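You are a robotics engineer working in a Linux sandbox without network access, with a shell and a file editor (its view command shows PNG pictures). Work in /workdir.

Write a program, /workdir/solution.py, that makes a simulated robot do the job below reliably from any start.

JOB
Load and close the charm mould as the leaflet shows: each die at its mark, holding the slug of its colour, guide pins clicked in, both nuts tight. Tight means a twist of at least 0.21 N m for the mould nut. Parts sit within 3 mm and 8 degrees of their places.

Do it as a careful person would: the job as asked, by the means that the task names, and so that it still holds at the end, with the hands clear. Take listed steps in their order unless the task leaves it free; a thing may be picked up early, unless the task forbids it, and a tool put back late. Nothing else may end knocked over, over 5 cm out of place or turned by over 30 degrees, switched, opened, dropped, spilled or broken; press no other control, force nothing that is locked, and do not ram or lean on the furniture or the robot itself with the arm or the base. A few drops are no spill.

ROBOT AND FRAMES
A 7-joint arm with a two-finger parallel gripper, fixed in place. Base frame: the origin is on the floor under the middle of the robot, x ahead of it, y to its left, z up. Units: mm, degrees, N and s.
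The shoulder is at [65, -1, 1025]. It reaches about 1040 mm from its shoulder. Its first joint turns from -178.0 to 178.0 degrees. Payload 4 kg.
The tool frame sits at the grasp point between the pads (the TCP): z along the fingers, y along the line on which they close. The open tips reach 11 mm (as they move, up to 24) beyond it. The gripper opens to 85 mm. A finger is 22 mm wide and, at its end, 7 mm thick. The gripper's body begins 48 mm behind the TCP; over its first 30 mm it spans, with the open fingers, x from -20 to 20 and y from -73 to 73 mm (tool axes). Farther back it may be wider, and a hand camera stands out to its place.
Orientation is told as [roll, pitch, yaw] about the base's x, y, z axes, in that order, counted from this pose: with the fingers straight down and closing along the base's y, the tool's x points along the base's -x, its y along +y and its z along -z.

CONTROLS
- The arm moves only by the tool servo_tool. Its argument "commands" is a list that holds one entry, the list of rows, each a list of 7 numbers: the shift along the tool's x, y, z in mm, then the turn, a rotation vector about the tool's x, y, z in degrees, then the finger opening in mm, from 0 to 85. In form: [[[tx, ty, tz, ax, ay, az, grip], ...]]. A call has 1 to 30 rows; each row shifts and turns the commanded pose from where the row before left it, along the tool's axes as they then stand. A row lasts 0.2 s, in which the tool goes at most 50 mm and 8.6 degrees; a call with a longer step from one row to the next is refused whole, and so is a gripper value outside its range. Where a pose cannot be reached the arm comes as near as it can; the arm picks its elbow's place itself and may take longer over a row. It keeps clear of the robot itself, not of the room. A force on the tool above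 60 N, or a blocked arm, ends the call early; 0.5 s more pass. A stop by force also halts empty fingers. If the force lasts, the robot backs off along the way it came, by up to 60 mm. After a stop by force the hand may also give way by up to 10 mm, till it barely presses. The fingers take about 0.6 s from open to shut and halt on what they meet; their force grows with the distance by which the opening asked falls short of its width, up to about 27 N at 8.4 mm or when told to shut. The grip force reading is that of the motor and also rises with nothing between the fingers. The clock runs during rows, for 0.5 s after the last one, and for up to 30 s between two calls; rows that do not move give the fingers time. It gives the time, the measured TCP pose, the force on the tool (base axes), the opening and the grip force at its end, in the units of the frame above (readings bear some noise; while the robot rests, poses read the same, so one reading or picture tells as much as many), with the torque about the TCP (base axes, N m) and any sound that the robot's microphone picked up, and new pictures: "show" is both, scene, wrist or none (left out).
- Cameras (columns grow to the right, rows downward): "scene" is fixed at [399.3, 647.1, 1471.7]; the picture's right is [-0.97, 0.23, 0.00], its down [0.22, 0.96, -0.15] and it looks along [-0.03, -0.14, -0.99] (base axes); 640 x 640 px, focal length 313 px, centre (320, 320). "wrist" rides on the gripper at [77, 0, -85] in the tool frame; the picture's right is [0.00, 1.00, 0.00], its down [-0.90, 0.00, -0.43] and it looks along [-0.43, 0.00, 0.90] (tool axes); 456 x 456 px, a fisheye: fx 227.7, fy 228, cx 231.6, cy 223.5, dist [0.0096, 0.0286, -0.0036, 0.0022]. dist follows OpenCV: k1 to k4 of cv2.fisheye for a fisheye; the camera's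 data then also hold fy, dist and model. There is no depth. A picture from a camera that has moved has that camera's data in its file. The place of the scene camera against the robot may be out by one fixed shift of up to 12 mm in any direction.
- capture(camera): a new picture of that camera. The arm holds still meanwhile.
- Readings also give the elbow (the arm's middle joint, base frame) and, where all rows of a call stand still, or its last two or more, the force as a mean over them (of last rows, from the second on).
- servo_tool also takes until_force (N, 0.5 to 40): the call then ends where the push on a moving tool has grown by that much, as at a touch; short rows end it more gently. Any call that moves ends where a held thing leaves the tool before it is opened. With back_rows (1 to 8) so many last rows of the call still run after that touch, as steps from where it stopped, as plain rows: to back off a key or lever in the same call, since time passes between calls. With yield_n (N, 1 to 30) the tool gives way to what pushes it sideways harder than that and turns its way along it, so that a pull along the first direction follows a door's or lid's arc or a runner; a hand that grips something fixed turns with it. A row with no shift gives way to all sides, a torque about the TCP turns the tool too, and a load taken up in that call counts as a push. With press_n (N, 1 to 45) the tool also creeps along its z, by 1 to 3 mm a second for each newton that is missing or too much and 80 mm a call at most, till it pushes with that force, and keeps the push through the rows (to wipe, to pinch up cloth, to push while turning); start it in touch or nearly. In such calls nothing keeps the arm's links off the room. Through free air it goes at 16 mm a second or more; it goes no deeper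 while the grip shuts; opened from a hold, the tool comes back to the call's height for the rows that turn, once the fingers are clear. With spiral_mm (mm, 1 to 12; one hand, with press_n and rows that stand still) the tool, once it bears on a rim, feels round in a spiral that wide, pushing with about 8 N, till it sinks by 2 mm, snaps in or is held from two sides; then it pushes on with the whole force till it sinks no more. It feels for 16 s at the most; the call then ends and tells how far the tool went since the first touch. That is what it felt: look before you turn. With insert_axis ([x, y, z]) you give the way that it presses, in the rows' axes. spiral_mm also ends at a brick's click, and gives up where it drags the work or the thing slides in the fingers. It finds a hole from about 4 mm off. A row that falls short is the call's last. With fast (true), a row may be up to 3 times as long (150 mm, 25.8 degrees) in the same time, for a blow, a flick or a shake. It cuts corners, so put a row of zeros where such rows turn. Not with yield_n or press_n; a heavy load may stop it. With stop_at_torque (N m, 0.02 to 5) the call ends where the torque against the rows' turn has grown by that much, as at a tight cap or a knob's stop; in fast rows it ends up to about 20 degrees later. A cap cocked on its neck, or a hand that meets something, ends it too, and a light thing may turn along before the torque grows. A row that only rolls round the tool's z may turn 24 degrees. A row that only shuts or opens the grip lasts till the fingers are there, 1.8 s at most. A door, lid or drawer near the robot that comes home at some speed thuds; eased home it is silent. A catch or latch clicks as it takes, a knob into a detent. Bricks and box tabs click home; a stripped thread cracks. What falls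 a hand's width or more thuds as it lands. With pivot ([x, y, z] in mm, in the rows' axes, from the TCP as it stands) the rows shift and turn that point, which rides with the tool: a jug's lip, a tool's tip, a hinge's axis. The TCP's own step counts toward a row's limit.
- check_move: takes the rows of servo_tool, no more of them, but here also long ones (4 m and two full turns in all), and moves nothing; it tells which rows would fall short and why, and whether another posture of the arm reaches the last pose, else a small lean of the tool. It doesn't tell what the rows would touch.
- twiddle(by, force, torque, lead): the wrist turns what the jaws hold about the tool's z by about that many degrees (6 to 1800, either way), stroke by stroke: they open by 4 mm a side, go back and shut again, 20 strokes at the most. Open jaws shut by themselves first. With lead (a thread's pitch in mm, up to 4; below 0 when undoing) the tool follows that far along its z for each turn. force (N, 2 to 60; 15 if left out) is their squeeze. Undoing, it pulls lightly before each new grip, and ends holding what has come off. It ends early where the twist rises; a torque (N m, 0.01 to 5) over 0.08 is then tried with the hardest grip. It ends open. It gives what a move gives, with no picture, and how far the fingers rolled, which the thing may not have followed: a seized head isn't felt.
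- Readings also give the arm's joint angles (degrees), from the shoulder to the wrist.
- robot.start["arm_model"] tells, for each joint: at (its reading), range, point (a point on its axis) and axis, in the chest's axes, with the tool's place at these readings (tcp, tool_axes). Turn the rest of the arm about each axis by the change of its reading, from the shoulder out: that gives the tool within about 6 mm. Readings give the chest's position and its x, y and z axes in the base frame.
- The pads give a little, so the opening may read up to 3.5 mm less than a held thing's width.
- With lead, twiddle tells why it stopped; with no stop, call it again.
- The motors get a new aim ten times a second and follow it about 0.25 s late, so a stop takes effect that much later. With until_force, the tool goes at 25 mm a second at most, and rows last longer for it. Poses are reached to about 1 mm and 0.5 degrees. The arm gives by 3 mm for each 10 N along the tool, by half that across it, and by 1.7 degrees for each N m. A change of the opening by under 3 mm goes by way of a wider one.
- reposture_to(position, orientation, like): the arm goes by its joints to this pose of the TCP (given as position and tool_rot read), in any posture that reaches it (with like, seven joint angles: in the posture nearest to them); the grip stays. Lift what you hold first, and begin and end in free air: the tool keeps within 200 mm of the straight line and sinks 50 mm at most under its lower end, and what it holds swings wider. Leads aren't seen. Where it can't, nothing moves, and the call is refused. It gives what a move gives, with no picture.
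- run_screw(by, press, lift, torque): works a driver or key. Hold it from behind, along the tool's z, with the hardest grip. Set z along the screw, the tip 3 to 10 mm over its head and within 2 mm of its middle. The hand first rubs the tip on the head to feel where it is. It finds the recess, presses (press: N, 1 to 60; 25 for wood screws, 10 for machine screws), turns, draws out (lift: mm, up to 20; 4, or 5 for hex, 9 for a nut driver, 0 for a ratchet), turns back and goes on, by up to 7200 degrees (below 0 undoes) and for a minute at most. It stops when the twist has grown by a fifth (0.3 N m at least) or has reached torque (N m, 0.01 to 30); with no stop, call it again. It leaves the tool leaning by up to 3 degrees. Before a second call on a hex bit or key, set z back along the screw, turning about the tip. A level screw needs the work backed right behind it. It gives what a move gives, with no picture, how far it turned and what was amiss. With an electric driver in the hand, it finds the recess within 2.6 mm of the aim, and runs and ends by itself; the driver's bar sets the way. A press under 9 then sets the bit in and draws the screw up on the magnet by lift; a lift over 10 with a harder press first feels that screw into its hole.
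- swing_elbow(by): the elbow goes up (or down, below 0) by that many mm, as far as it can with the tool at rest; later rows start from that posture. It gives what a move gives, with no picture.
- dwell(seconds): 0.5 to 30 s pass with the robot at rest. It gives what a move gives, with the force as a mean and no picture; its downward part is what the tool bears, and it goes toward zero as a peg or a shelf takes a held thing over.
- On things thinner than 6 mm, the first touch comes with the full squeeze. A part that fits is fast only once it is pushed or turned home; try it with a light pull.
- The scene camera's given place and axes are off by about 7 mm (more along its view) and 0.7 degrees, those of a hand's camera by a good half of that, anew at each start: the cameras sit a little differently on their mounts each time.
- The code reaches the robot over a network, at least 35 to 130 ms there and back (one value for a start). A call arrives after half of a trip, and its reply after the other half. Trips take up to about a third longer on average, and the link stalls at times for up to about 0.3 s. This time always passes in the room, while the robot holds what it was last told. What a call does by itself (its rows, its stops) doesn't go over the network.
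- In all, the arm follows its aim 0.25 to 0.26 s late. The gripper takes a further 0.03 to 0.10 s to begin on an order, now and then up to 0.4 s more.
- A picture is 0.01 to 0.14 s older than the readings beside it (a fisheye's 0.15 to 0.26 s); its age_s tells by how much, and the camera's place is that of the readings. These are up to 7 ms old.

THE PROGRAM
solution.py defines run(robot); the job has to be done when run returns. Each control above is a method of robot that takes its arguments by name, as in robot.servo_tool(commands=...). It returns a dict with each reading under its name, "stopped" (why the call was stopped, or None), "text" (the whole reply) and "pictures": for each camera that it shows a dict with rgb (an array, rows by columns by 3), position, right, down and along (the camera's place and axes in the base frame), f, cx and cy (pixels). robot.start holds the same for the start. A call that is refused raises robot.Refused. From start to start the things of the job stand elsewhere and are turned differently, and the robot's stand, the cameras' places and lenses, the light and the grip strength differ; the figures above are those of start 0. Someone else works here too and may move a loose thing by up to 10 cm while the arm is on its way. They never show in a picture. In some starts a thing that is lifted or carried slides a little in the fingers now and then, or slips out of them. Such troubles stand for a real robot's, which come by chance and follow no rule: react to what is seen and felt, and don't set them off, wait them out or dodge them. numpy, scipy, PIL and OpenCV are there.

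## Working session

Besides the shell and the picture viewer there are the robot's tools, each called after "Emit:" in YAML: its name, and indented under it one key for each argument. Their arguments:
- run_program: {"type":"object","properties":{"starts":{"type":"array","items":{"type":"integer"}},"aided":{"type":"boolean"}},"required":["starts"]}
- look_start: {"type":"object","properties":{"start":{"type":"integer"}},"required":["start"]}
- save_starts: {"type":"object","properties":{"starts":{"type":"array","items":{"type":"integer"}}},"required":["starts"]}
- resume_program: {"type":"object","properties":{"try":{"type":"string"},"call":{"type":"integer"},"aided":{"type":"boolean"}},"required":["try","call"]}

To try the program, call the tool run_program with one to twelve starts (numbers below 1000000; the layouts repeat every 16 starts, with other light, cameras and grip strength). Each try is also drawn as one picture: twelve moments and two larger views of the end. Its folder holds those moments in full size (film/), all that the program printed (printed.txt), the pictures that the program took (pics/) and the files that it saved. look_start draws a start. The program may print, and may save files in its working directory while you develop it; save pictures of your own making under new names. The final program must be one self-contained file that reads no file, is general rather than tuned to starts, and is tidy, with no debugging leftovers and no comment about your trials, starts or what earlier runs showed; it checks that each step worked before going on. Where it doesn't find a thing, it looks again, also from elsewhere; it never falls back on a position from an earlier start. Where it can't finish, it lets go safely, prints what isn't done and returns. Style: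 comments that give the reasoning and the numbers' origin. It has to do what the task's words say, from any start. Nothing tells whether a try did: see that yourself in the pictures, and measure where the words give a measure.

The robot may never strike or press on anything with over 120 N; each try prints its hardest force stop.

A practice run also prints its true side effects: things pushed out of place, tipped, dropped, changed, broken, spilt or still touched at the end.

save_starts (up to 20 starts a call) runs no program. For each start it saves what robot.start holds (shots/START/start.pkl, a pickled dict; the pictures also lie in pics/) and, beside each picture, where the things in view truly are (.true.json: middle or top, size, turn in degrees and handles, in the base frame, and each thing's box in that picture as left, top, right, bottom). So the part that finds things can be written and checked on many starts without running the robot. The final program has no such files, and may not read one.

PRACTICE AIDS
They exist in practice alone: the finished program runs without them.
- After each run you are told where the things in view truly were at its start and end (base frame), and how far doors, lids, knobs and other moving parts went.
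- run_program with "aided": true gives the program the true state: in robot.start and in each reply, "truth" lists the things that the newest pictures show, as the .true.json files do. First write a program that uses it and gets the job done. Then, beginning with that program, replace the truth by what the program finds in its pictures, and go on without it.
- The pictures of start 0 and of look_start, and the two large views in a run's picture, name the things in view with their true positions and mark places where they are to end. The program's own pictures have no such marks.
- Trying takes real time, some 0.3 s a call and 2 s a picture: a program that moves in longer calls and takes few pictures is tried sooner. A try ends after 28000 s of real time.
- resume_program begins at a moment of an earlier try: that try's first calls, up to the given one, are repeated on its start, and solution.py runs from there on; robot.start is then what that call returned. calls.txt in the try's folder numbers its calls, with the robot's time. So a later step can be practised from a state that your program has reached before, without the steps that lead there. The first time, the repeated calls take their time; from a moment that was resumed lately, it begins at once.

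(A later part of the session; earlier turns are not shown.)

Emit:
run_program:
  starts: [32,34,35,36,38,40,43,46]
  aided: true

```text
start 32: the simulator could not run this start; take another

start 34: the program ran to its end; ended at 134 s after 35 calls; force stops 0; side effects: none; picture: runs/012_start34/film.png
truly, at the start (base frame, mm): mould base middle [205.0, 693.0, 822.0], turned -136.0 degrees; heart die middle [440.0, 354.0, 800.0], turned -45.0 degrees; plastic slug middle [415.0, 466.0, 796.0], turned 139.0 degrees; star die middle [337.0, 452.0, 800.0], turned -57.0 degrees; plastic slug middle [496.0, 366.0, 796.0], turned -94.0 degrees; flower die middle [455.0, 252.0, 791.0], turned 35.0 degrees; plastic slug middle [385.0, 488.0, 796.0], turned -45.0 degrees; butterfly die middle [383.0, 421.0, 800.0], turned 141.0 degrees; plastic slug middle [458.0, 414.0, 796.0], turned -45.0 degrees; pressure plate middle [520.0, 463.0, 814.0], turned -45.0 degrees; steel collar middle [360.0, 333.0, 785.0], turned -162.0 degrees; steel collar middle [523.0, 206.0, 785.0], turned -16.0 degrees; guide pin middle [661.0, 336.0, 817.0], turned -45.0 degrees; mould nut middle [523.0, 289.0, 794.0], turned 0.0 degrees; guide pin middle [622.0, 297.0, 817.0], turned -45.0 degrees; mould nut middle [597.0, 243.0, 794.0], turned 155.0 degrees
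truly, at the end (base frame, mm): mould base middle [205.0, 693.0, 822.0], turned -136.0 degrees; heart die middle [440.0, 354.0, 800.0], turned -45.0 degrees; star die middle [337.0, 452.0, 800.0], turned -57.0 degrees; flower die middle [455.0, 252.0, 791.0], turned 35.0 degrees; butterfly die middle [383.0, 421.0, 800.0], turned 141.0 degrees; pressure plate middle [520.0, 463.0, 814.0], turned -45.0 degrees; steel collar middle [523.0, 206.0, 785.0], turned -16.0 degrees; mould nut middle [523.0, 289.0, 794.0], turned 0.0 degrees; mould nut middle [597.0, 243.0, 794.0], turned 155.0 degrees; bottle top middle [285.0, 849.0, 791.0], turned -22.0 degrees; bottle top middle [258.0, 876.0, 791.0], turned -45.0 degrees; bottle top middle [310.0, 875.0, 791.0], turned 24.0 degrees; steel cap dish middle [297.0, 888.0, 789.0], turned -45.0 degrees; bottle top middle [284.0, 902.0, 791.0], turned 1.0 degrees; bottle top middle [336.0, 900.0, 791.0], turned 70.0 degrees; rose charm middle [531.0, 693.0, 785.0], turned -45.0 degrees
ork()
                            ~~~~~~~~^^
  File "solution.py", line 1116, in work
    self.survey()
    ~~~~~~~~~~~^^
  File "solution.py", line 1199, in survey
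    for t in self.things(): say('  ', t, t.score, terr(t))
                                                  ~~~~^^^
  File "solution.py", line 1161, in terr
    c = [(thing_of(t), t) for t in T]; c = [(o, t) for o, t in c if o and o.kind is th.kind and (th.kind is not DIE or o.colour == th.colour)]
          ~~~~~~~~^^^
  File "solution.py", line 1153, in thing_of
    n = t['name']; c = np.array(t['centre'], float); R = turn(UP, t['yaw'])
                                                                  ~^^^^^^^
KeyError: 'yaw'

start 35: the program did not end by itself; ended at 58 s after 28 calls; force stops 0; side effects: none; picture: runs/012_start35/film.png
truly, at the start (base frame, mm): mould base middle [246.0, 616.0, 822.0], turned -16.0 degrees; heart die middle [435.0, 329.0, 800.0], turned -46.0 degrees; plastic slug middle [421.0, 451.0, 796.0], turned -45.0 degrees; star die middle [349.0, 444.0, 800.0], turned -45.0 degrees; plastic slug middle [495.0, 378.0, 796.0], turned -45.0 degrees; flower die middle [485.0, 308.0, 800.0], turned -45.0 degrees; plastic slug middle [384.0, 488.0, 796.0], turned -45.0 degrees; butterfly die middle [394.0, 399.0, 800.0], turned -45.0 degrees; plastic slug middle [458.0, 415.0, 796.0], turned -45.0 degrees; pressure plate middle [520.0, 463.0, 814.0], turned -45.0 degrees; steel collar middle [335.0, 379.0, 785.0], turned -122.0 degrees; steel collar middle [381.0, 346.0, 785.0], turned -121.0 degrees; guide pin middle [661.0, 336.0, 817.0], turned -45.0 degrees; mould nut middle [462.0, 247.0, 785.0], turned -64.0 degrees; guide pin middle [622.0, 297.0, 817.0], turned -45.0 degrees; mould nut middle [515.0, 194.0, 785.0], turned -89.0 degrees
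truly, at the end (base frame, mm): mould base middle [246.0, 616.0, 822.0], turned -16.0 degrees; heart die middle [435.0, 329.0, 800.0], turned -46.0 degrees; plastic slug middle [421.0, 451.0, 796.0], turned -45.0 degrees; star die middle [349.0, 444.0, 800.0], turned -45.0 degrees; plastic slug middle [495.0, 378.0, 796.0], turned -45.0 degrees; flower die middle [485.0, 308.0, 800.0], turned -45.0 degrees; plastic slug middle [384.0, 488.0, 796.0], turned -45.0 degrees; butterfly die middle [394.0, 399.0, 800.0], turned -45.0 degrees; plastic slug middle [458.0, 415.0, 796.0], turned -45.0 degrees; pressure plate middle [520.0, 463.0, 814.0], turned -45.0 degrees; steel collar middle [335.0, 379.0, 785.0], turned -122.0 degrees; steel collar middle [381.0, 346.0, 785.0], turned -121.0 degrees; guide pin middle [661.0, 336.0, 817.0], turned -45.0 degrees; mould nut middle [462.0, 247.0, 785.0], turned -64.0 degrees; guide pin middle [622.0, 297.0, 817.0], turned -45.0 degrees; mould nut middle [515.0, 194.0, 785.0], turned -89.0 degrees

start 36: the program ran to its end; ended at 449 s after 167 calls; force stops 0; side effects: none; picture: runs/012_start36/film.png
truly, at the start (base frame, mm): mould base middle [143.0, 578.0, 822.0], turned -62.0 degrees; heart die middle [298.0, 283.0, 800.0], turned -45.0 degrees; plastic slug middle [280.0, 381.0, 796.0], turned -45.0 degrees; star die middle [154.0, 339.0, 791.0], turned -154.0 degrees; plastic slug middle [353.0, 307.0, 796.0], turned -45.0 degrees; flower die middle [344.0, 238.0, 800.0], turned -45.0 degrees; plastic slug middle [252.0, 427.0, 796.0], turned 164.0 degrees; butterfly die middle [210.0, 295.0, 791.0], turned -17.0 degrees; plastic slug middle [317.0, 344.0, 796.0], turned -45.0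 degrees; pressure plate middle [378.0, 393.0, 814.0], turned -45.0 degrees; steel collar middle [417.0, 265.0, 794.0], turned 172.0 degrees; steel collar middle [454.0, 202.0, 794.0], turned -85.0 degrees; guide pin middle [520.0, 265.0, 817.0], turned -45.0 degrees; mould nut middle [297.0, 182.0, 785.0], turned 18.0 degrees; guide pin middle [481.0, 226.0, 817.0], turned -45.0 degrees; mould nut middle [421.0, 164.0, 794.0], turned 31.0 degrees
truly, at the end (base frame, mm): mould base middle [143.0, 578.0, 822.0], turned -62.0 degrees; heart die middle [110.0, 641.0, 807.0], turned -62.0 degrees; plastic slug middle [110.0, 642.0, 821.0], turned -37.0 degrees; star die middle [132.0, 600.0, 807.0], turned -152.0 degrees; plastic slug middle [353.0, 307.0, 796.0], turned -45.0 degrees; flower die middle [154.0, 557.0, 807.0], turned -63.0 degrees; plastic slug middle [252.0, 427.0, 796.0], turned 164.0 degrees; butterfly die middle [176.0, 514.0, 807.0], turned 27.0 degrees; plastic slug middle [317.0, 344.0, 796.0], turned -45.0 degrees; pressure plate middle [378.0, 393.0, 814.0], turned -45.0 degrees; steel collar middle [417.0, 265.0, 794.0], turned 172.0 degrees; steel collar middle [454.0, 202.0, 794.0], turned -85.0 degrees; guide pin middle [520.0, 265.0, 817.0], turned -45.0 degrees; mould nut middle [297.0, 182.0, 785.0], turned 18.0 degrees; guide pin middle [481.0, 226.0, 817.0], turned -45.0 degrees; mould nut middle [421.0, 164.0, 794.0], turned 31.0 degrees
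survey bad [] miss ['red die', 'yellow die']
setback yellow slug the yellow slug is not where it was
d, colour)[0], x, 0)
    ~~~~~~~~~~~~^^^^^^^^^^^^^^^^^^^^^^^^^^^^^
  File "solution.py", line 1221, in install
    if c: thing.pose = c[0].pose; _install(self, thing, x, y)
                                  ~~~~~~~~^^^^^^^^^^^^^^^^^^^
  File "solution.py", line 1060, in install
    self.insert(self.fetch(thing, [(pose, 0.0) for pose in alike(thing.kind, seat)]))
                ~~~~~~~~~~^^^^^^^^^^^^^^^^^^^^^^^^^^^^^^^^^^^^^^^^^^^^^^^^^^^^^^^^^^
  File "solution.py", line 1188, in g
    try: r = f(self, *a, **k)
             ~^^^^^^^^^^^^^^^
  File "solution.py", line 1010, in fetch
    raise Setback(f"the {thing} is not where it was")
<run_path>.Setback: the yellow slug is not where it was

start 38: the simulator could not run this start; take another

start 40: the program ran to its end; ended at 741 s after 313 calls; force stops 0; side effects: md plate is still touched; picture: runs/012_start40/film.png
truly, at the start (base frame, mm): mould base middle [237.0, 516.0, 822.0], turned 44.0 degrees; heart die middle [447.0, 190.0, 800.0], turned 144.0 degrees; plastic slug middle [410.0, 318.0, 796.0], turned 116.0 degrees; star die middle [368.0, 298.0, 800.0], turned 33.0 degrees; plastic slug middle [492.0, 226.0, 796.0], turned 101.0 degrees; flower die middle [467.0, 127.0, 797.0], turned 68.0 degrees; plastic slug middle [385.0, 346.0, 796.0], turned -45.0 degrees; butterfly die middle [380.0, 182.0, 791.0], turned -46.0 degrees; plastic slug middle [458.0, 273.0, 796.0], turned -45.0 degrees; pressure plate middle [520.0, 322.0, 814.0], turned -45.0 degrees; steel collar middle [283.0, 308.0, 785.0], turned -103.0 degrees; steel collar middle [499.0, 93.0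, 785.0], turned 126.0 degrees; guide pin middle [661.0, 194.0, 817.0], turned -45.0 degrees; mould nut middle [532.0, 126.0, 794.0], turned -45.0 degrees; guide pin middle [622.0, 156.0, 817.0], turned -45.0 degrees; mould nut middle [542.0, 60.0, 791.0], turned -24.0 degrees
truly, at the end (base frame, mm): mould base middle [237.0, 516.0, 822.0], turned 44.0 degrees; pressure plate middle [238.0, 516.0, 917.0], turned -135.0 degrees; steel collar middle [283.0, 308.0, 785.0], turned -103.0 degrees; steel collar middle [499.0, 93.0, 785.0], turned 126.0 degrees; mould nut middle [532.0, 126.0, 794.0], turned -45.0 degrees; mould nut middle [542.0, 60.0, 790.0], turned -24.0 degrees; bottle top middle [285.0, 708.0, 791.0], turned -22.0 degrees; bottle top middle [258.0, 735.0, 791.0], turned -45.0 degrees; bottle top middle [310.0, 733.0, 791.0], turned 24.0 degrees; steel cap dish middle [297.0, 747.0, 789.0], turned -45.0 degrees; bottle top middle [284.0, 760.0, 791.0], turned 1.0 degrees; bottle top middle [336.0, 759.0, 791.0], turned 70.0 degrees; bottle top middle [309.0, 786.0, 791.0], turned 47.0 degrees; rose charm middle [531.0, 552.0, 785.0], turned -45.0 degrees; flower charm middle [505.0, 675.0, 817.0], turned -47.0 degrees; flower charm middle [497.0, 695.0, 816.0], turned -59.0 degrees
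survey bad [] miss ['red die']
setback plate the base is not where it was
^^^
  File "solution.py", line 1221, in install
    if c: thing.pose = c[0].pose; _install(self, thing, x, y)
                                  ~~~~~~~~^^^^^^^^^^^^^^^^^^^
  File "solution.py", line 1060, in install
    self.insert(self.fetch(thing, [(pose, 0.0) for pose in alike(thing.kind, seat)]))
    ~~~~~~~~~~~^^^^^^^^^^^^^^^^^^^^^^^^^^^^^^^^^^^^^^^^^^^^^^^^^^^^^^^^^^^^^^^^^^^^^^
  File "solution.py", line 1188, in g
    try: r = f(self, *a, **k)
             ~^^^^^^^^^^^^^^^
  File "solution.py", line 1036, in insert
    goal = self.aim_at(seat)
  File "solution.py", line 1029, in aim_at
    raise Setback("the base is not where it was")
<run_path>.Setback: the base is not where it was

start 43: the simulator could not run this start; take another

start 46: the program ran to its end; ended at 773 s after 326 calls; force stops 0; side effects: md plate is still touched; picture: runs/012_start46/film.png
truly, at the start (base frame, mm): mould base middle [236.0, 504.0, 822.0], turned -100.0 degrees; heart die middle [454.0, 233.0, 800.0], turned -120.0 degrees; plastic slug middle [398.0, 348.0, 796.0], turned -44.0 degrees; star die middle [314.0, 360.0, 800.0], turned 121.0 degrees; plastic slug middle [473.0, 276.0, 796.0], turned -44.0 degrees; flower die middle [412.0, 176.0, 791.0], turned -134.0 degrees; plastic slug middle [361.0, 384.0, 796.0], turned -44.0 degrees; butterfly die middle [356.0, 219.0, 791.0], turned 159.0 degrees; plastic slug middle [436.0, 312.0, 796.0], turned -44.0 degrees; pressure plate middle [496.0, 362.0, 814.0], turned -44.0 degrees; steel collar middle [545.0, 207.0, 794.0], turned 100.0 degrees; steel collar middle [585.0, 154.0, 794.0], turned -119.0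 degrees; guide pin middle [640.0, 238.0, 817.0], turned -44.0 degrees; mould nut middle [512.0, 166.0, 794.0], turned -44.0 degrees; guide pin middle [602.0, 198.0, 817.0], turned -44.0 degrees; mould nut middle [470.0, 112.0, 785.0], turned 124.0 degrees
truly, at the end (base frame, mm): mould base middle [236.0, 504.0, 822.0], turned -100.0 degrees; heart die middle [247.0, 575.0, 807.0], turned -99.0 degrees; star die middle [239.0, 529.0, 807.0], turned 80.0 degrees; flower die middle [232.0, 481.0, 807.0], turned -100.0 degrees; butterfly die middle [224.0, 433.0, 807.0], turned 170.0 degrees; pressure plate middle [237.0, 504.0, 915.0], turned -100.0 degrees; steel collar middle [545.0, 207.0, 794.0], turned 100.0 degrees; steel collar middle [584.0, 154.0, 794.0], turned -119.0 degrees; mould nut middle [511.0, 167.0, 794.0], turned -44.0 degrees; guide pin middle [199.0, 401.0, 826.0], turned -38.0 degrees; mould nut middle [470.0, 112.0, 785.0], turned 124.0 degrees; bottle top middle [249.0, 743.0, 791.0], turned -22.0 degrees; bottle top middle [222.0, 770.0, 791.0], turned -45.0 degrees; bottle top middle [275.0, 769.0, 791.0], turned 24.0 degrees; rose charm middle [495.0, 587.0, 785.0], turned -45.0 degrees; steel cap dish middle [261.0, 782.0, 789.0], turned -45.0 degrees
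survey bad ['yellow slug'] miss ['yellow die', 'slug']
setback plate the base is not where it was
^^^
  File "solution.py", line 1221, in install
    if c: thing.pose = c[0].pose; _install(self, thing, x, y)
                                  ~~~~~~~~^^^^^^^^^^^^^^^^^^^
  File "solution.py", line 1060, in install
    self.insert(self.fetch(thing, [(pose, 0.0) for pose in alike(thing.kind, seat)]))
    ~~~~~~~~~~~^^^^^^^^^^^^^^^^^^^^^^^^^^^^^^^^^^^^^^^^^^^^^^^^^^^^^^^^^^^^^^^^^^^^^^
  File "solution.py", line 1188, in g
    try: r = f(self, *a, **k)
             ~^^^^^^^^^^^^^^^
  File "solution.py", line 1036, in insert
    goal = self.aim_at(seat)
  File "solution.py", line 1029, in aim_at
    raise Setback("the base is not where it was")
<run_path>.Setback: the base is not where it was
```

```bash
cd /workdir; free -m; cat /sys/fs/cgroup/memory.max /sys/fs/cgroup/memory.peak /sys/fs/cgroup/memory.events 2>/dev/null; ls runs/012_*; tail -3 runs/012_start35/calls.txt | cut -c1-200; cat runs/012_start35/printed.txt; df -h /workdir | tail -1
```

```text
               total        used        free      shared  buff/cache   available
Mem:            3987         350        3612          13         243        3636
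Swap:              0           0           0
runs/012_start32:
dbg.txt
pics
printed.txt
solution.py

runs/012_start34:
calls.txt
dbg.txt
film
film.png
log.pkl
pics
printed.txt
solution.py

runs/012_start35:
calls.txt
dbg.txt
film
film.png
pics
printed.txt
solution.py

runs/012_start36:
calls.txt
dbg.txt
film
film.png
log.pkl
pics
printed.txt
solution.py

runs/012_start38:
dbg.txt
pics
printed.txt
solution.py

runs/012_start40:
calls.txt
dbg.txt
film
film.png
log.pkl
pics
printed.txt
solution.py

runs/012_start43:
dbg.txt
pics
printed.txt
solution.py

runs/012_start46:
calls.txt
dbg.txt
film
film.png
log.pkl
pics
printed.txt
solution.py
26 53.7 s servo_tool
27 54.9 s servo_tool
28 58.0 s reposture_to
/dev/vda        252G  2.4G   79G   3% /
```

```bash
cd /workdir; sed -n 1,95p runs/012_start46/dbg.txt | cut -c1-210
```

```text
    [1] 1.2 servo 1  [365.9, 278.1, 1107.2] [0.0, 0.0, 0.0] F [0.22, -0.17, -0.19] T [0.02, 0.01, 0.01] w 6.2 j3 -1.1  
    [2] 3.9 servo 11  [78.2, 557.9, 1095.2] [28.4, -10.1, 35.4] F [-0.32, 0.75, 0.02] T [0.0, 0.03, -0.01] w 6.2 j3 -20.2  PIC
    [3] 5.3 servo 4  [128.3, 554.5, 1095.3] [27.6, -12.0, 35.2] F [0.48, -0.19, 0.29] T [0.01, -0.02, 0.02] w 6.2 j3 -20.1  PIC
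    [4] 6.7 servo 4  [175.7, 546.3, 1097.1] [26.7, -14.4, 34.7] F [0.24, -0.18, 0.26] T [0.0, 0.0, 0.01] w 6.2 j3 -19.8  PIC
    [5] 9.1 servo 9  [430.1, 369.1, 1094.0] [0.0, -20.0, -0.1] F [1.01, -0.26, -0.03] T [0.01, 0.01, 0.01] w 6.2 j3 -0.4  PIC
    [6] 11.9 servo 11  [378.8, 458.4, 1093.8] [0.3, -0.4, -65.1] F [-0.1, 0.17, -0.13] T [0.0, 0.02, 0.01] w 6.2 j3 8.7  PIC
    [7] 14.9 servo 12  [432.7, 443.2, 1095.2] [-0.3, 21.9, -140.1] F [0.18, 0.18, -0.05] T [0.02, 0.0, 0.0] w 6.2 j3 26.5  PIC
    [8] 16.9 repos   [433.1, 442.9, 1095.3] [-0.1, 21.8, -140.1] F [-0.6, 0.0, -0.1] T [0.01, 0.01, 0.01] w 6.2 j3 -0.6  
    [9] 20.2 servo 14  [512.5, 211.1, 1093.7] [0.0, -0.3, 125.3] F [0.07, -0.28, 0.2] T [-0.02, -0.01, 0.02] w 6.2 j3 20.2  PIC
    [10] 29.3 servo 1  [512.5, 211.2, 1093.7] [-0.1, -0.3, 125.3] F [0.14, -0.08, 0.18] T [-0.02, 0.0, 0.04] w 6.2 j3 20.2  
    [11] 31.3 servo 7  [479.4, 184.2, 911.5] [0.1, -0.3, 120.3] F [-0.3, 0.4, -0.8] T [0.0, 0.01, -0.02] w 6.2 j3 19.2  
    [12] 32.8 servo 1  [479.5, 184.2, 911.8] [0.0, -0.3, 120.3] F [-0.24, -0.08, 0.09] T [0.0, 0.02, -0.03] w 6.2 j3 19.2  PIC
    [13] 34.9 servo 1  [479.5, 184.2, 911.7] [0.0, -0.3, 120.3] F [0.05, 0.09, -0.31] T [0.01, 0.03, 0.03] w 6.2 j3 19.2  
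    [14] 39.2 servo 11  [537.7, 196.3, 914.4] [0.1, 0.1, -160.1] F [0.3, 0.3, -0.1] T [0.01, 0.02, -0.02] w 6.2 j3 -1.1  
    [15] 40.8 servo 1  [537.5, 196.4, 914.5] [0.1, 0.1, -160.2] F [0.18, 0.03, 0.08] T [0.02, 0.0, 0.01] w 6.2 j3 -1.1  PIC
    [16] 43.1 servo 1  [537.5, 196.4, 914.5] [0.1, 0.1, -160.2] F [0.08, 0.02, 0.04] T [0.03, -0.01, 0.02] w 6.2 j3 -1.1  
    [17] 46.6 servo 10  [404.9, 174.7, 890.5] [0.2, 25.1, -100.1] F [-0.9, 0.4, -0.6] T [-0.04, -0.03, -0.02] w 6.2 j3 -39.5  
    [18] 48.4 servo 1  [404.9, 174.8, 890.6] [0.2, 25.1, -100.1] F [-0.03, 0.07, 0.02] T [-0.02, 0.03, 0.01] w 6.2 j3 -39.5  PIC
    [19] 51.5 servo 1  [405.0, 174.8, 890.6] [0.2, 25.1, -100.1] F [-0.04, 0.03, -0.18] T [-0.01, -0.01, 0.02] w 6.2 j3 -39.5  
    [20] 54.4 servo 7  [439.1, 277.8, 913.8] [0.0, 0.1, -140.2] F [0.2, 1.0, -0.5] T [0.0, -0.02, -0.03] w 6.2 j3 9.7  
    [21] 56.0 servo 1  [439.2, 277.6, 913.9] [0.0, 0.1, -140.1] F [-0.05, 0.04, -0.17] T [0.01, -0.01, 0.02] w 6.2 j3 9.6  PIC
    [22] 59.1 servo 1  [439.2, 277.6, 913.9] [0.0, 0.1, -140.1] F [-0.17, 0.2, 0.01] T [0.02, -0.01, -0.04] w 6.2 j3 9.6  
    [23] 63.1 servo 12  [242.4, 362.6, 911.3] [-0.2, -0.1, 139.9] F [0.2, 0.9, 0.3] T [0.01, 0.0, -0.02] w 6.2 j3 25.7  
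    [24] 93.9 servo 1  [242.5, 362.7, 911.4] [-0.2, -0.1, 139.9] F [-0.33, 0.23, -0.02] T [-0.04, 0.06, 0.01] w 6.2 j3 25.7  PIC
    [25] 111.6 servo 1  [242.5, 362.6, 911.4] [-0.2, -0.1, 139.9] F [0.18, 0.16, 0.12] T [-0.01, 0.01, -0.05] w 6.2 j3 25.7  
    [26] 114.4 repos   [243.0, 362.6, 912.0] [-0.2, 0.2, 139.9] F [-0.2, -0.5, -0.1] T [0.01, 0.01, -0.01] w 6.2 j3 0.2  
    [27] 119.1 servo 17  [370.1, 346.9, 910.9] [-0.2, 0.1, -100.1] F [-0.8, 0.2, 0.2] T [0.0, 0.0, 0.02] w 6.2 j3 -27.4  
    [28] 120.7 servo 1  [370.0, 347.0, 911.0] [-0.2, 0.1, -100.2] F [0.28, -0.17, -0.05] T [0.01, 0.01, -0.05] w 6.2 j3 -27.4  PIC
    [29] 122.9 servo 1  [369.9, 347.0, 911.0] [-0.2, 0.1, -100.2] F [0.06, -0.05, -0.16] T [-0.02, -0.02, 0.05] w 6.2 j3 -27.4  
    [30] 126.7 servo 12  [306.7, 477.0, 920.8] [0.1, 0.0, -20.0] F [-0.3, 0.0, 0.3] T [-0.01, 0.0, 0.01] w 6.2 j3 -45.3  
    [31] 128.2 servo 1  [306.9, 476.8, 920.9] [0.1, 0.0, -20.1] F [0.04, 0.17, -0.12] T [0.0, -0.02, 0.02] w 6.2 j3 -45.2  PIC
mount [  -0.93  -31.34 -107.63] [-0.38 -0.26  0.01] table 778.65 marks ('red', 'yellow', 'blue', 'green') leaflet (array([-65.53, 768.85, 899.25]), np.float64(0.690162277841613))
   base 0.85 err[-0.4  0.3 -1.4] tilt 0/0 yaw0.4
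   board 0.5 -
   leaflet 0.69 -
   pin 0.74 err[ 0.1 -0.6 -1.1] tilt 0/0
   pin 0.76 err[ 0.3 -0.4 -0.8] tilt 1/0
   plate 0.78 err[ 0.2 -0.3 -0.8] tilt 0/0 yaw0.2
   red die 0.86 err[ 0.2 -0.1  0.4] tilt 0/0 yaw-0.4
   blue die 0.82 err[0.2 0.1 0.6] tilt 3/0 yaw2.2
   green die 0.75 err[ 0.2 -0.   0.3] tilt 1/0 yaw0.6
   red slug 0.86 err[ 0.2 -0.1  0.4] tilt 1/0
   yellow slug 0.61 err[-113.9  412.8   -2.2] tilt 76/0
   blue slug 0.82 err[-0.4 -0.1  0.4] tilt 2/0
   green slug 0.66 err[ 0.2 -0.3 -0.5] tilt 2/0
   nut 0.86 err[0.9 0.5 0.6] tilt 5/0
   nut 0.78 err[0.2 0.3 0.7] tilt 5/0
   collar 0.92 err[ 0.5 -0.6  0.2] tilt 3/0
   collar 0.91 err[-0.4 -0.5  0.4] tilt 3/0
> fetch red die call 33
    [33] 158.9 servo 1  [306.8, 476.8, 920.9] [0.1, 0.0, -20.1] F [-0.39, 0.12, -0.18] T [0.02, -0.01, -0.05] w 6.2 j3 -45.2  
    [34] 162.5 repos   [306.6, 476.6, 920.8] [0.0, 0.2, -19.9] F [0.1, 0.3, 0.7] T [-0.01, 0.01, 0.01] w 6.2 j3 -0.3  
    [35] 166.7 servo 14  [451.0, 232.8, 869.7] [0.5, 0.2, -120.7] F [-0.9, 0.1, 0.3] T [0.0, 0.01, -0.02] w 42.9 j3 26.2  
    [36] 168.2 servo 1  [450.7, 233.2, 869.6] [0.5, 0.1, -120.6] F [-0.28, -0.18, -0.23] T [0.0, 0.0, 0.01] w 42.9 j3 26.2  PIC
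  fit red die 0.77 moved [ 0.06  0.26 -0.1 ] [-0.01  0.08  0.13] err[0.3 0.2 0.3] tilt 0/0 yaw-0.3
    [37] 170.6 servo 3  [455.3, 232.9, 848.0] [0.4, 0.0, -120.2] F [0.1, 0.6, 0.1] T [0.0, 0.0, 0.0] w 42.9 j3 24.9  
    [38] 172.3 servo 2  [455.3, 233.0, 847.6] [0.4, -0.1, -120.3] F [-0.7, 0.6, -0.5] T [0.0, 0.02, 0.01] w 42.9 j3 24.9  
    [39] 174.0 servo 2  [455.3, 233.2, 846.8] [0.4, -0.1, -120.3] F [-0.6, -0.3, 0.7] T [0.0, -0.01, 0.03] w 42.9 j3 24.8  
    [40] 175.7 servo 2  [453.9, 233.2, 846.7] [0.0, 0.1, -120.3] F [0.3, -0.5, -0.3] T [0.01, 0.02, -0.04] w 42.9 j3 24.5  
    [41] 177.4 servo 2  [453.7, 233.2, 846.6] [0.4, -0.1, -120.3] F [-0.4, -0.3, -0.4] T [-0.03, 0.02, 0.01] w 42.9 j3 24.8  
    [42] 179.8 servo 2 {'until_force': 5} [453.6, 233.5, 825.4] [0.4, -0.1, -120.3] F [-0.3, 0.3, -0.1] T [-0.01, 0.02, 0.01] w 42.9 j3 23.5  
    [43] 182.0 servo 1  [453.6, 233.6, 825.6] [0.4, 0.0, -120.3] F [-0.19, 0.13, 0.06] T [0.02, 0.01, 0.01] w 32.1 j3 23.5  
    [44] 183.9 servo 3  [454.4, 233.6, 849.3] [0.5, 0.0, -120.3] F [-0.2, -0.5, -1.1] T [-0.01, -0.04, -0.02] w 32.1 j3 24.4  
< fetch cpu 0.64 in_hand [-0.    0.   25.33] lean 1
> insert call 45
    [45] 185.8 servo 2  [454.4, 233.0, 873.7] [0.5, 0.0, -120.3] F [0.0, 0.1, -2.3] T [0.0, -0.01, -0.01] w 32.1 j3 26.4  
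    [46] 188.4 repos   [453.9, 233.1, 873.5] [0.5, -0.1, -120.3] F [-0.1, -0.8, -0.6] T [0.04, 0.0, -0.01] w 32.1 j3 0.2  
    [47] 192.4 servo 13  [251.3, 575.6, 878.8] [0.1, -0.1, -99.5] F [0.1, -0.4, -1.2] T [0.0, 0.02, 0.01] w 32.1 j3 -6.4  
    [48] 194.0 servo 1  [251.4, 575.3, 879.1] [0.1, -0.1, -99.5] F [-0.23, 0.32, -0.91] T [0.02, -0.01, -0.04] w 32.1 j3 -6.4  PIC
  fit red die 0.89 moved [-0.26 -1.37 -1.17] [-0.18  0.05  0.02] err[ 0.2 -1.1 -1.4] tilt 0/0 yaw-0.5
  fit base 0.74 moved [ 0.05 -0.89  0.03] [ 0.   -0.    0.03] err[-0.3 -0.5 -1.3] tilt 0/0 yaw0.5
    [49] 196.1 servo 2  [247.9, 575.5, 851.4] [0.1, -0.1, -99.6] F [0.5, -0.9, -0.7] T [0.01, 0.0, 0.0] w 32.1 j3 -6.4  
    [50] 197.7 servo 1  [247.8, 575.5, 851.7] [0.1, -0.1, -99.6] F [0.15, -0.18, -0.7] T [-0.03, 0.01, 0.02] w 32.1 j3 -6.4  PIC
  fit red die 0.88 moved [-0.05 -0.23 -0.3 ] [-0.19  0.06  0.02] err[-0.5 -1.2 -2.1] tilt 0/0 yaw-0.6
  fit base 0.77 moved [-0.11  0.29  0.04] [ 0.01 -0.01 -0.13] err[-0.4 -0.3 -1.3] tilt 0/0 yaw0.3
    [51] 199.7 servo 2  [247.2, 575.9, 845.0] [0.5, 0.4, -100.0] F [0.4, 0.7, -1.1] T [0.0, 0.03, 0.01] w 32.1 j3 -6.1  
    [52] 201.5 servo 2  [246.0, 576.1, 845.2] [-0.3, 0.3, -99.5] F [0.4, -0.3, -0.5] T [0.0, -0.03, -0.02] w 32.1 j3 -6.6  
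    [53] 203.2 servo 2  [247.6, 575.7, 845.9] [0.2, 0.3, -99.6] F [0.0, 0.4, -1.1] T [0.0, 0.01, -0.01] w 32.1 j3 -6.4  
    [54] 205.0 servo 2  [247.5, 575.7, 845.6] [0.2, 0.3, -99.6] F [0.1, 0.6, -0.1] T [0.0, 0.0, 0.0] w 32.1 j3 -6.4  
    [55] 206.7 servo 2  [247.8, 577.1, 845.2] [0.2, 0.3, -99.6] F [0.4, -0.2, -1.1] T [-0.02, -0.02, 0.04] w 32.1 j3 -6.4  
    [56] 208.5 servo 2  [247.7, 576.3, 846.1] [0.2, 0.3, -100.1] F [-0.8, 0.0, -1.3] T [-0.01, -0.03, 0.01] w 32.1 j3 -6.3  
    [57] 210.6 servo 5 {'until_force': 4} [247.9, 576.1, 841.7] [0.2, 0.3, -100.1] F [-0.2, 0.1, -1.1] T [-0.03, -0.01, -0.02] w 32.1 j3 -6.3 {'stopped in row 4': 'the force on the tool changed by as much as wa
    [58] 229.2 servo 3 {'press_n': 6, 'spiral_mm': 3} [247.2, 576.1, 832.5] [0.8, 0.4, -99.9] F [0.19, -0.72, 4.99] T [-0.19, 0.01, 0.05] w 32.1 j3 -6.4 {'the tool went since the first touch': [-1.1, 0.3, 0.0]}
    [59] 231.3 servo 1  [247.2, 575.9, 832.4] [0.8, 0.4, -99.8] F [-0.05, 0.07, 0.14] T [-0.02, 0.03, 0.01] w 39.0 j3 -6.5  
    [60] 233.3 servo 3  [244.3, 576.2, 863.8] [0.4, 0.7, -99.8] F [0.0, -1.0, 0.3] T [0.0, 0.01, -0.01] w 39.0 j3 -7.0  
    [61] 234.8 servo 1  [244.3, 576.2, 863.8] [0.4, 0.7, -99.8] F [0.25, 0.0, 0.21] T [0.0, 0.01, -0.03] w 39.0 j3 -7.0  PIC
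  fit base 0.77 moved [ 0.19 -0.18  0.03] [ 0.   -0.    0.07] err[-0.3 -0.4 -1.2] tilt 0/0 yaw0.4
  fit red die 0.87 moved [-0.35  0.07  0.29] [-0.72 -0.51  0.19] err[ 0.4 -1.4 -1.1] tilt 1/0 yaw0.6
< insert cpu 0.47 short 0.1 off [-0.01 -0.36  0.29] [ 0.63 -0.63  0.19]
> fetch yellow die call 62
    [62] 237.0 servo 1  [244.3, 576.2, 863.8] [0.4, 0.7, -99.8] F [-0.21, -0.29, 0.11] T [0.02, 0.01, 0.02] w 39.0 j3 -7.0  
    [63] 239.9 servo 8  [313.8, 362.9, 868.9] [0.3, 0.2, -58.8] F [0.3, 0.8, 0.8] T [-0.02, 0.02, -0.02] w 43.1 j3 -20.3  
    [64] 241.4 servo 1  [313.7, 363.1, 868.6] [0.2, 0.1, -58.8] F [0.34, 0.0, 0.12] T [0.0, -0.01, 0.0] w 43.1 j3 -20.3  PIC
  fit yellow die 0.93 moved [ 0.37 -0.02  0.02] [0.01 0.02 0.13] err[ 0.4 -0.   0. ] tilt 0/0 yaw0.1
    [65] 243.8 servo 3  [315.2, 359.9, 847.3] [-0.4, 0.0, -58.9] F [0.4, -1.2, 0.4] T [0.0, -0.04, -0.05] w 43.1 j3 -19.7  
```

```bash
cd /workdir; dmesg 2>/dev/null | grep -i -E "killed|oom" | tail -5 | cut -c1-200; grep -v -E "^    \[" runs/012_start46/dbg.txt | sed -n 30,200p | grep -E "^(<|>)" | cut -c1-170; grep -E "spiral|until_force': (4|10)" runs/012_start46/dbg.txt | cut -c1-260
```

```text
> fetch yellow die call 62
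< fetch cpu 0.41 in_hand [-0.63  0.   24.28] lean 0
> insert call 71
< insert cpu 0.48 short 1.0 off [ 0.06 -0.48  1.18] [ 1.32 -0.57  0.17]
> fetch blue die call 86
< fetch cpu 0.47 in_hand [-0.46 -0.   24.46] lean 2
> insert call 98
< insert cpu 0.59 short 0.3 off [ 0.04 -0.31  0.16] [ 0.18  0.39 -0.1 ]
> fetch green die call 114
< fetch cpu 0.66 in_hand [-1.4   0.   25.03] lean 1
> insert call 126
< insert cpu 0.43 short 0.1 off [0.2  0.21 1.1 ] [-1.55  1.09 -0.33]
> fetch red slug call 142
< fetch cpu 1.3 in_hand [ 2.13 -0.   23.81] lean 1
> insert call 151
< insert cpu 0.42 short 1.3 off [ 0.09 -0.11  1.99] [0.06 0.08 0.03]
> fetch yellow slug call 166
< fetch cpu 1.11 in_hand [ 0.02  0.   22.72] lean 0
> insert call 174
< insert cpu 0.48 short 0.7 off [-0.02 -0.15 -0.49] [ 0.33  0.06 -0.04]
> fetch blue slug call 189
< fetch cpu 1.37 in_hand [ 0.66 -0.   23.32] lean 2
> insert call 201
< insert cpu 0.47 short 0.9 off [ 0.   -0.12  0.27] [0.2  0.05 0.06]
> fetch green slug call 216
< fetch cpu 1.36 in_hand [-0.27  0.   23.76] lean 2
> insert call 228
< insert cpu 0.51 short -0.1 off [ 0.04 -0.06  1.07] [ 0.15  0.09 -0.07]
> fetch pin call 243
< fetch cpu 1.2 in_hand [-1.09  0.   33.57] lean 1
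> insert call 255
< insert cpu 0.44 short 4.1 off [ 0.09 -0.12  1.13] [-0.51  1.83 -0.01]
> fetch pin call 271
< fetch cpu 1.17 in_hand [ 0.11 -0.   31.72] lean 1
> insert call 283
< insert cpu 0.48 short 2.1 off [ 0.11 -0.01  0.46] [-0.77  1.48 -0.24]
> fetch plate call 299
< fetch cpu 0.45 in_hand [ 0.49  0.   30.05] lean 1
> insert call 311
< insert SETBACK the base is not where it was
> fetch plate call 317
< fetch cpu 0.33 in_hand [ 0.9  -0.   30.95] lean 0
> insert call 325
< insert SETBACK the base is not where it was
    [57] 210.6 servo 5 {'until_force': 4} [247.9, 576.1, 841.7] [0.2, 0.3, -100.1] F [-0.2, 0.1, -1.1] T [-0.03, -0.01, -0.02] w 32.1 j3 -6.3 {'stopped in row 4': 'the force on the tool changed by as much as was asked; the commanded p'} 
    [58] 229.2 servo 3 {'press_n': 6, 'spiral_mm': 3} [247.2, 576.1, 832.5] [0.8, 0.4, -99.9] F [0.19, -0.72, 4.99] T [-0.19, 0.01, 0.05] w 32.1 j3 -6.4 {'the tool went since the first touch': [-1.1, 0.3, 0.0]} 
    [82] 276.8 servo 5 {'until_force': 4} [239.1, 528.3, 831.5] [0.4, 0.7, -99.3] F [1.2, -0.3, 0.0] T [-0.02, -0.01, -0.01] w 31.8 j3 -7.8 {'stopped in row 5': 'the force on the tool changed by as much as was asked; the commanded p'} 
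    [109] 329.9 servo 5 {'until_force': 4} [231.5, 482.6, 840.8] [0.1, -1.9, -99.8] F [-0.4, -1.7, 0.2] T [-0.04, -0.02, -0.04] w 31.9 j3 -10.3 {'stopped in row 3': 'the force on the tool changed by as much as was asked; the commanded p'} 
    [110] 334.2 servo 3 {'press_n': 6, 'spiral_mm': 3} [231.8, 482.5, 831.7] [-0.2, -2.0, -99.6] F [-0.19, -1.98, 3.44] T [-0.01, -0.01, 0.0] w 31.9 j3 -10.4 {'the tool went since the first touch': [0.2, -0.1, -9.0], 'stopped in row 3': 'it sank and bears agai
    [137] 388.5 servo 5 {'until_force': 4} [224.9, 435.2, 841.6] [-0.2, 0.3, -99.6] F [-0.7, -1.8, 1.3] T [-0.04, 0.02, 0.01] w 32.0 j3 -13.9 {'stopped in row 4': 'the force on the tool changed by as much as was asked; the commanded p'} 
    [138] 393.3 servo 3 {'press_n': 6, 'spiral_mm': 3} [224.4, 433.4, 832.6] [-0.2, 1.1, -100.0] F [-1.03, -1.49, 3.87] T [-0.01, 0.0, 0.02] w 32.0 j3 -13.7 {'the tool went since the first touch': [-0.3, -1.9, -9.1], 'stopped in row 3': 'it sank and bears agai
    [162] 440.8 servo 3 {'until_force': 4} [246.6, 572.1, 845.4] [0.2, 0.4, -99.8] F [-0.4, 0.9, 1.0] T [0.0, -0.01, -0.02] w 20.8 j3 -13.2 {'stopped in row 3': 'the force on the tool changed by as much as was asked; the commanded p'} 
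    [185] 487.7 servo 3 {'until_force': 4} [239.3, 529.4, 843.5] [0.0, -0.1, -99.6] F [0.1, 0.3, 0.0] T [0.01, 0.0, 0.01] w 20.7 j3 -14.8 {'stopped in row 3': 'the force on the tool changed by as much as was asked; the commanded p'} 
    [212] 539.8 servo 3 {'until_force': 4} [231.2, 480.5, 844.6] [0.1, 0.5, -99.8] F [-0.2, 0.2, 0.4] T [-0.02, 0.02, 0.01] w 20.8 j3 -15.9 {'stopped in row 3': 'the force on the tool changed by as much as was asked; the commanded p'} 
    [239] 592.8 servo 3 {'until_force': 4} [223.9, 434.0, 844.2] [0.4, 0.2, -99.4] F [-0.2, -1.4, 1.0] T [0.02, -0.03, 0.0] w 20.8 j3 -17.2 {'stopped in row 3': 'the force on the tool changed by as much as was asked; the commanded p'} 
    [266] 648.0 servo 4 {'until_force': 4} [274.0, 608.2, 862.2] [0.2, 2.0, -159.5] F [-2.0, 0.0, -2.1] T [0.04, 0.14, -0.02] w 9.6 j3 -0.8 {'stopped in row 4': 'the force on the tool changed by as much as was asked; the commanded p'} 
    [267] 650.3 servo 5 {'until_force': 10} [275.1, 608.3, 860.8] [0.1, 2.2, -159.6] F [-2.1, -2.3, 7.6] T [-0.1, 0.11, 0.01] w 9.6 j3 -0.7  
    [294] 706.9 servo 4 {'until_force': 4} [197.2, 400.7, 860.3] [-0.1, 3.0, -159.4] F [0.4, 0.4, -1.8] T [0.04, -0.04, 0.01] w 10.0 j3 -5.8 {'stopped in row 4': 'the force on the tool changed by as much as was asked; the commanded p'} 
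    [295] 709.2 servo 5 {'until_force': 10} [197.3, 400.8, 857.3] [-0.1, 3.0, -159.4] F [0.3, 1.8, -3.6] T [0.1, -0.04, -0.02] w 10.0 j3 -5.8 {'stopped in row 5': 'the force on the tool changed by as much as was asked; the commanded p'} 
```

```bash
cd /workdir; for s in 40 36; do grep -E "^(< insert|< fetch S|> fetch|mount|   [a-z])" runs/012_start$s/dbg.txt | cut -c1-130; grep -E "spiral|until_force': (4|10)" runs/012_start$s/dbg.txt | sed -e "s/'stopped in row/row/; s/the force on the tool.*//; s/T \[[^]]*\]//" | cut -c1-220; done
```

```text
mount [  -2.16  -33.23 -107.94] [ 0.03 -0.08  0.3 ] table 780.19 marks ('red', 'yellow', 'blue', 'green') leaflet (array([-35.8 , 
   base 0.86 err[-1.2  0.1  0.2] tilt 0/0 yaw0.5
   board 0.53 -
   leaflet 0.78 -
   pin 0.72 err[ 0.4  1.  -1.2] tilt 1/0
   pin 0.75 err[ 0.7 -0.1 -1. ] tilt 0/0
   plate 0.76 err[-0.7 -0.1 -0.1] tilt 0/0 yaw0.2
   yellow die 0.86 err[-0.7  0.5  0.8] tilt 0/0 yaw0.5
   blue die 0.87 err[-0.  -0.5 -0.2] tilt 24/23 yaw-0.4
   green die 0.8 err[-0.   0.2  0.5] tilt 0/0 yaw0.6
   red slug 0.85 err[-0.3  0.4  1.2] tilt 2/0
   yellow slug 0.87 err[-0.3  0.6  0.7] tilt 1/0
   blue slug 0.8 err[-0.8  0.7  0.5] tilt 1/0
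   green slug 0.65 err[0.3 0.1 0.1] tilt 1/0
   nut 0.76 err[-0.1 -0.1  0.5] tilt 5/0
   nut 0.75 err[-0.   0.3 -0.1] tilt 29/25
   collar 0.87 err[ 0.1 -0.5  0.7] tilt 4/0
   collar 0.77 err[0.5 0.6 0.6] tilt 12/0
> fetch red die call 34
< insert cpu 0.49 short -0.0 off [-0.02  0.56 -0.32] [-1.2  -0.35  0.15]
> fetch yellow die call 62
< insert cpu 0.44 short 0.1 off [-0.14 -0.2   0.37] [ 0.89 -0.73  0.16]
> fetch blue die call 87
< insert cpu 0.59 short -0.0 off [0.05 0.03 0.12] [ 0.78 -0.29 -0.12]
> fetch green die call 115
< insert cpu 0.47 short 0.2 off [ 0.04 -0.12 -0.11] [ 0.59 -0.32  0.06]
> fetch red slug call 137
< insert cpu 0.44 short 1.0 off [ 0.08 -0.18  2.11] [ 0.15  0.14 -0.02]
> fetch yellow slug call 162
< insert cpu 0.45 short 0.0 off [ 0.04 -0.05  1.51] [-0.06  0.08 -0.03]
> fetch blue slug call 188
< insert cpu 0.52 short 0.2 off [ 0.07 -0.15  2.04] [ 0.4  -0.01  0.11]
> fetch green slug call 211
< insert cpu 0.51 short -0.5 off [ 0.08 -0.15  1.85] [ 0.46 -0.01  0.03]
> fetch pin call 235
< insert cpu 0.51 short 0.0 off [ 0.06  0.11 -0.02] [-0.16  0.28 -0.04]
> fetch pin call 259
< insert cpu 0.45 short 3.3 off [-0.03  0.23 -0.27] [-0.5   0.09  0.16]
> fetch plate call 286
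< insert SETBACK the base is not where it was
> fetch plate call 300
< insert SETBACK the base is not where it was
    [57] 191.8 servo 5 {'until_force': 4} [185.4, 464.6, 840.1] [-0.4, 0.8, -135.9] F [-0.5, 0.0, 1.0]  w 32.0 j3 -4.1 {row 3': '
    [58] 195.5 servo 3 {'press_n': 6, 'spiral_mm': 3} [184.9, 464.6, 831.3] [-0.2, 0.7, -135.5] F [-1.05, -0.42, 3.1]  w 32.0 j3 -4.1 {'the tool went since the first touch': [-0.3, -0.2, -8.7], row 3': 'it sank and bears
    [82] 242.8 servo 5 {'until_force': 4} [218.4, 499.1, 841.8] [0.2, 0.5, -135.7] F [-0.2, -0.8, 0.6]  w 32.1 j3 -5.2 {row 4': '
    [83] 246.6 servo 3 {'press_n': 6, 'spiral_mm': 3} [218.3, 498.5, 832.9] [-0.2, 0.0, -135.4] F [0.04, -1.92, 2.73]  w 32.1 j3 -5.6 {'the tool went since the first touch': [0.1, -0.2, -9.0], row 3': 'it sank and bears 
    [111] 305.6 servo 5 {'until_force': 4} [254.5, 534.0, 832.1] [-0.3, -0.6, -135.6] F [-0.1, -0.3, -0.6]  w 32.2 j3 18.5 {row 5': '
    [133] 352.0 servo 5 {'until_force': 4} [289.1, 568.3, 833.1] [0.0, 0.1, -135.6] F [-0.7, -0.3, 0.1]  w 32.1 j3 17.1 {row 5': '
    [158] 402.4 servo 3 {'until_force': 4} [184.8, 464.9, 845.9] [-0.1, 0.4, -75.5] F [-0.5, 0.3, -0.4]  w 21.1 j3 0.1 {row 3': '
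    [184] 455.7 servo 3 {'until_force': 4} [219.5, 499.2, 843.8] [-0.4, 0.1, -90.5] F [-0.4, 1.1, 0.5]  w 21.0 j3 4.8 {row 3': '
    [207] 501.4 servo 3 {'until_force': 4} [253.5, 532.8, 843.7] [-0.4, 0.3, -90.7] F [0.2, -0.3, 0.3]  w 20.8 j3 3.9 {row 3': '
    [231] 551.4 servo 3 {'until_force': 4} [288.4, 565.8, 843.3] [-0.2, 0.3, -90.9] F [0.1, -0.4, 0.2]  w 20.8 j3 2.9 {row 3': '
    [253] 600.9 servo 4 {'until_force': 4} [145.3, 455.1, 864.9] [-0.2, 1.7, -90.5] F [0.2, 0.4, 0.1]  w 9.5 j3 -2.7 {row 3': '
    [254] 616.3 servo 3 {'press_n': 6, 'spiral_mm': 3} [145.8, 451.9, 857.1] [-0.8, 1.7, -91.0] F [-0.67, -0.11, 5.41]  w 9.5 j3 -3.7 {'the tool went since the first touch': [0.5, -3.2, -7.7], row 3': 'it sank and bears 
    [255] 618.2 servo 3 {'until_force': 10} [145.8, 451.7, 856.4] [-0.6, 1.8, -91.0] F [1.6, -1.9, 7.3]  w 9.5 j3 -3.6  
    [281] 674.0 servo 4 {'until_force': 4} [328.1, 576.6, 861.3] [-0.1, 1.5, -75.7] F [-0.7, 1.4, -2.0]  w 10.1 j3 -3.5 {row 4': '
    [282] 676.3 servo 5 {'until_force': 10} [328.0, 578.0, 860.5] [-0.3, 1.7, -75.8] F [-0.3, -1.0, 7.6]  w 10.1 j3 -3.7  
mount [   0.23  -30.52 -109.72] [-0.53 -0.05  0.29] table 778.35 marks ('red', 'yellow', 'blue', 'green') leaflet (array([-165.92,
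   base 0.74 err[ 0.1 -0.7 -1.7] tilt 0/0 yaw-0.3
   board 0.52 -
   leaflet 0.73 -
   pin 0.75 err[-0.2  0.3 -1.2] tilt 1/0
   pin 0.66 err[ 0.   0.3 -1.3] tilt 0/0
   plate 0.69 err[ 0.2 -0.8 -1. ] tilt 0/0 yaw0.1
   blue die 0.83 err[-0.3 -0.2  0. ] tilt 1/0 yaw0.3
   green die 0.71 err[ 0.  -0.4  0. ] tilt 1/0 yaw0.3
   red slug 0.79 err[ 0.  -0.6 -0.2] tilt 1/0
   yellow slug 0.82 err[ 0.4 -0.1  0.4] tilt 3/0
   blue slug 0.79 err[-0.7  0.4  0.2] tilt 3/0
   green slug 0.7 err[ 0.2 -0.4 -0.6] tilt 2/0
   nut 0.77 err[0.7 0.3 0.4] tilt 4/0
   nut 0.73 err[ 0.1 -0.8 -0.1] tilt 6/0
   collar 0.89 err[ 0.6 -0.5 -0.4] tilt 3/0
   collar 0.88 err[ 0.2  0.2 -0.2] tilt 5/0
> fetch red die call 34
< insert cpu 0.45 short -0.1 off [ 0.31 -0.27  0.89] [0.66 0.63 0.24]
> fetch yellow die call 62
< insert cpu 0.51 short 0.9 off [0.04 0.39 0.51] [0.04 0.92 0.43]
> fetch blue die call 89
< insert cpu 0.49 short 0.4 off [ 0.19 -0.06  0.7 ] [ 0.71  0.95 -0.02]
> fetch green die call 114
< insert cpu 0.46 short -0.1 off [-0.03 -0.16 -0.26] [ 0.83 -0.07 -0.13]
> fetch red slug call 142
< insert cpu 0.44 short 0.8 off [ 0.13 -0.15  3.32] [0.05 0.16 0.11]
> fetch yellow slug call 159
< fetch SETBACK the yellow slug is not where it was
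> fetch yellow slug call 165
< fetch SETBACK the yellow slug is not where it was
    [57] 214.5 servo 5 {'until_force': 4} [109.7, 642.2, 840.3] [0.0, 1.1, -62.4] F [0.4, -0.5, 1.7]  w 32.1 j3 -7.3 {row 3': '
    [58] 219.1 servo 3 {'press_n': 6, 'spiral_mm': 3} [110.1, 640.4, 830.8] [0.1, 0.4, -62.3] F [0.16, -0.4, 3.81]  w 32.1 j3 -7.1 {'the tool went since the first touch': [0.4, -2.0, -9.5], row 3': 'it sank and bears aga
    [85] 273.7 servo 5 {'until_force': 4} [132.9, 598.9, 831.4] [-0.4, -0.4, -62.3] F [0.0, 0.1, 0.5]  w 32.2 j3 -9.0 {row 5': '
    [109] 324.0 servo 5 {'until_force': 4} [155.1, 556.9, 840.3] [0.0, 0.1, -62.2] F [-0.2, 0.0, 0.7]  w 31.8 j3 -10.2 {row 4': '
    [110] 327.7 servo 3 {'press_n': 6, 'spiral_mm': 3} [154.6, 556.0, 831.4] [0.1, 0.0, -62.8] F [-0.26, -1.34, 3.12]  w 31.8 j3 -9.9 {'the tool went since the first touch': [-0.3, -0.8, -8.8], row 3': 'it sank and bears
    [137] 382.8 servo 5 {'until_force': 4} [177.2, 513.8, 841.2] [-0.1, 0.3, -62.4] F [0.8, -2.8, 0.5]  w 31.8 j3 -11.2 {row 4': '
    [138] 386.7 servo 3 {'press_n': 6, 'spiral_mm': 3} [176.2, 513.4, 832.2] [0.3, 0.2, -62.8] F [0.33, -2.21, 3.17]  w 31.8 j3 -10.8 {'the tool went since the first touch': [-0.9, -0.5, -9.0], row 3': 'it sank and bears
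    [155] 423.3 servo 3 {'until_force': 4} [111.5, 641.8, 843.5] [-0.1, -0.1, -17.3] F [-0.5, -0.7, 0.7]  w 20.8 j3 -21.8 {row 3': '
```

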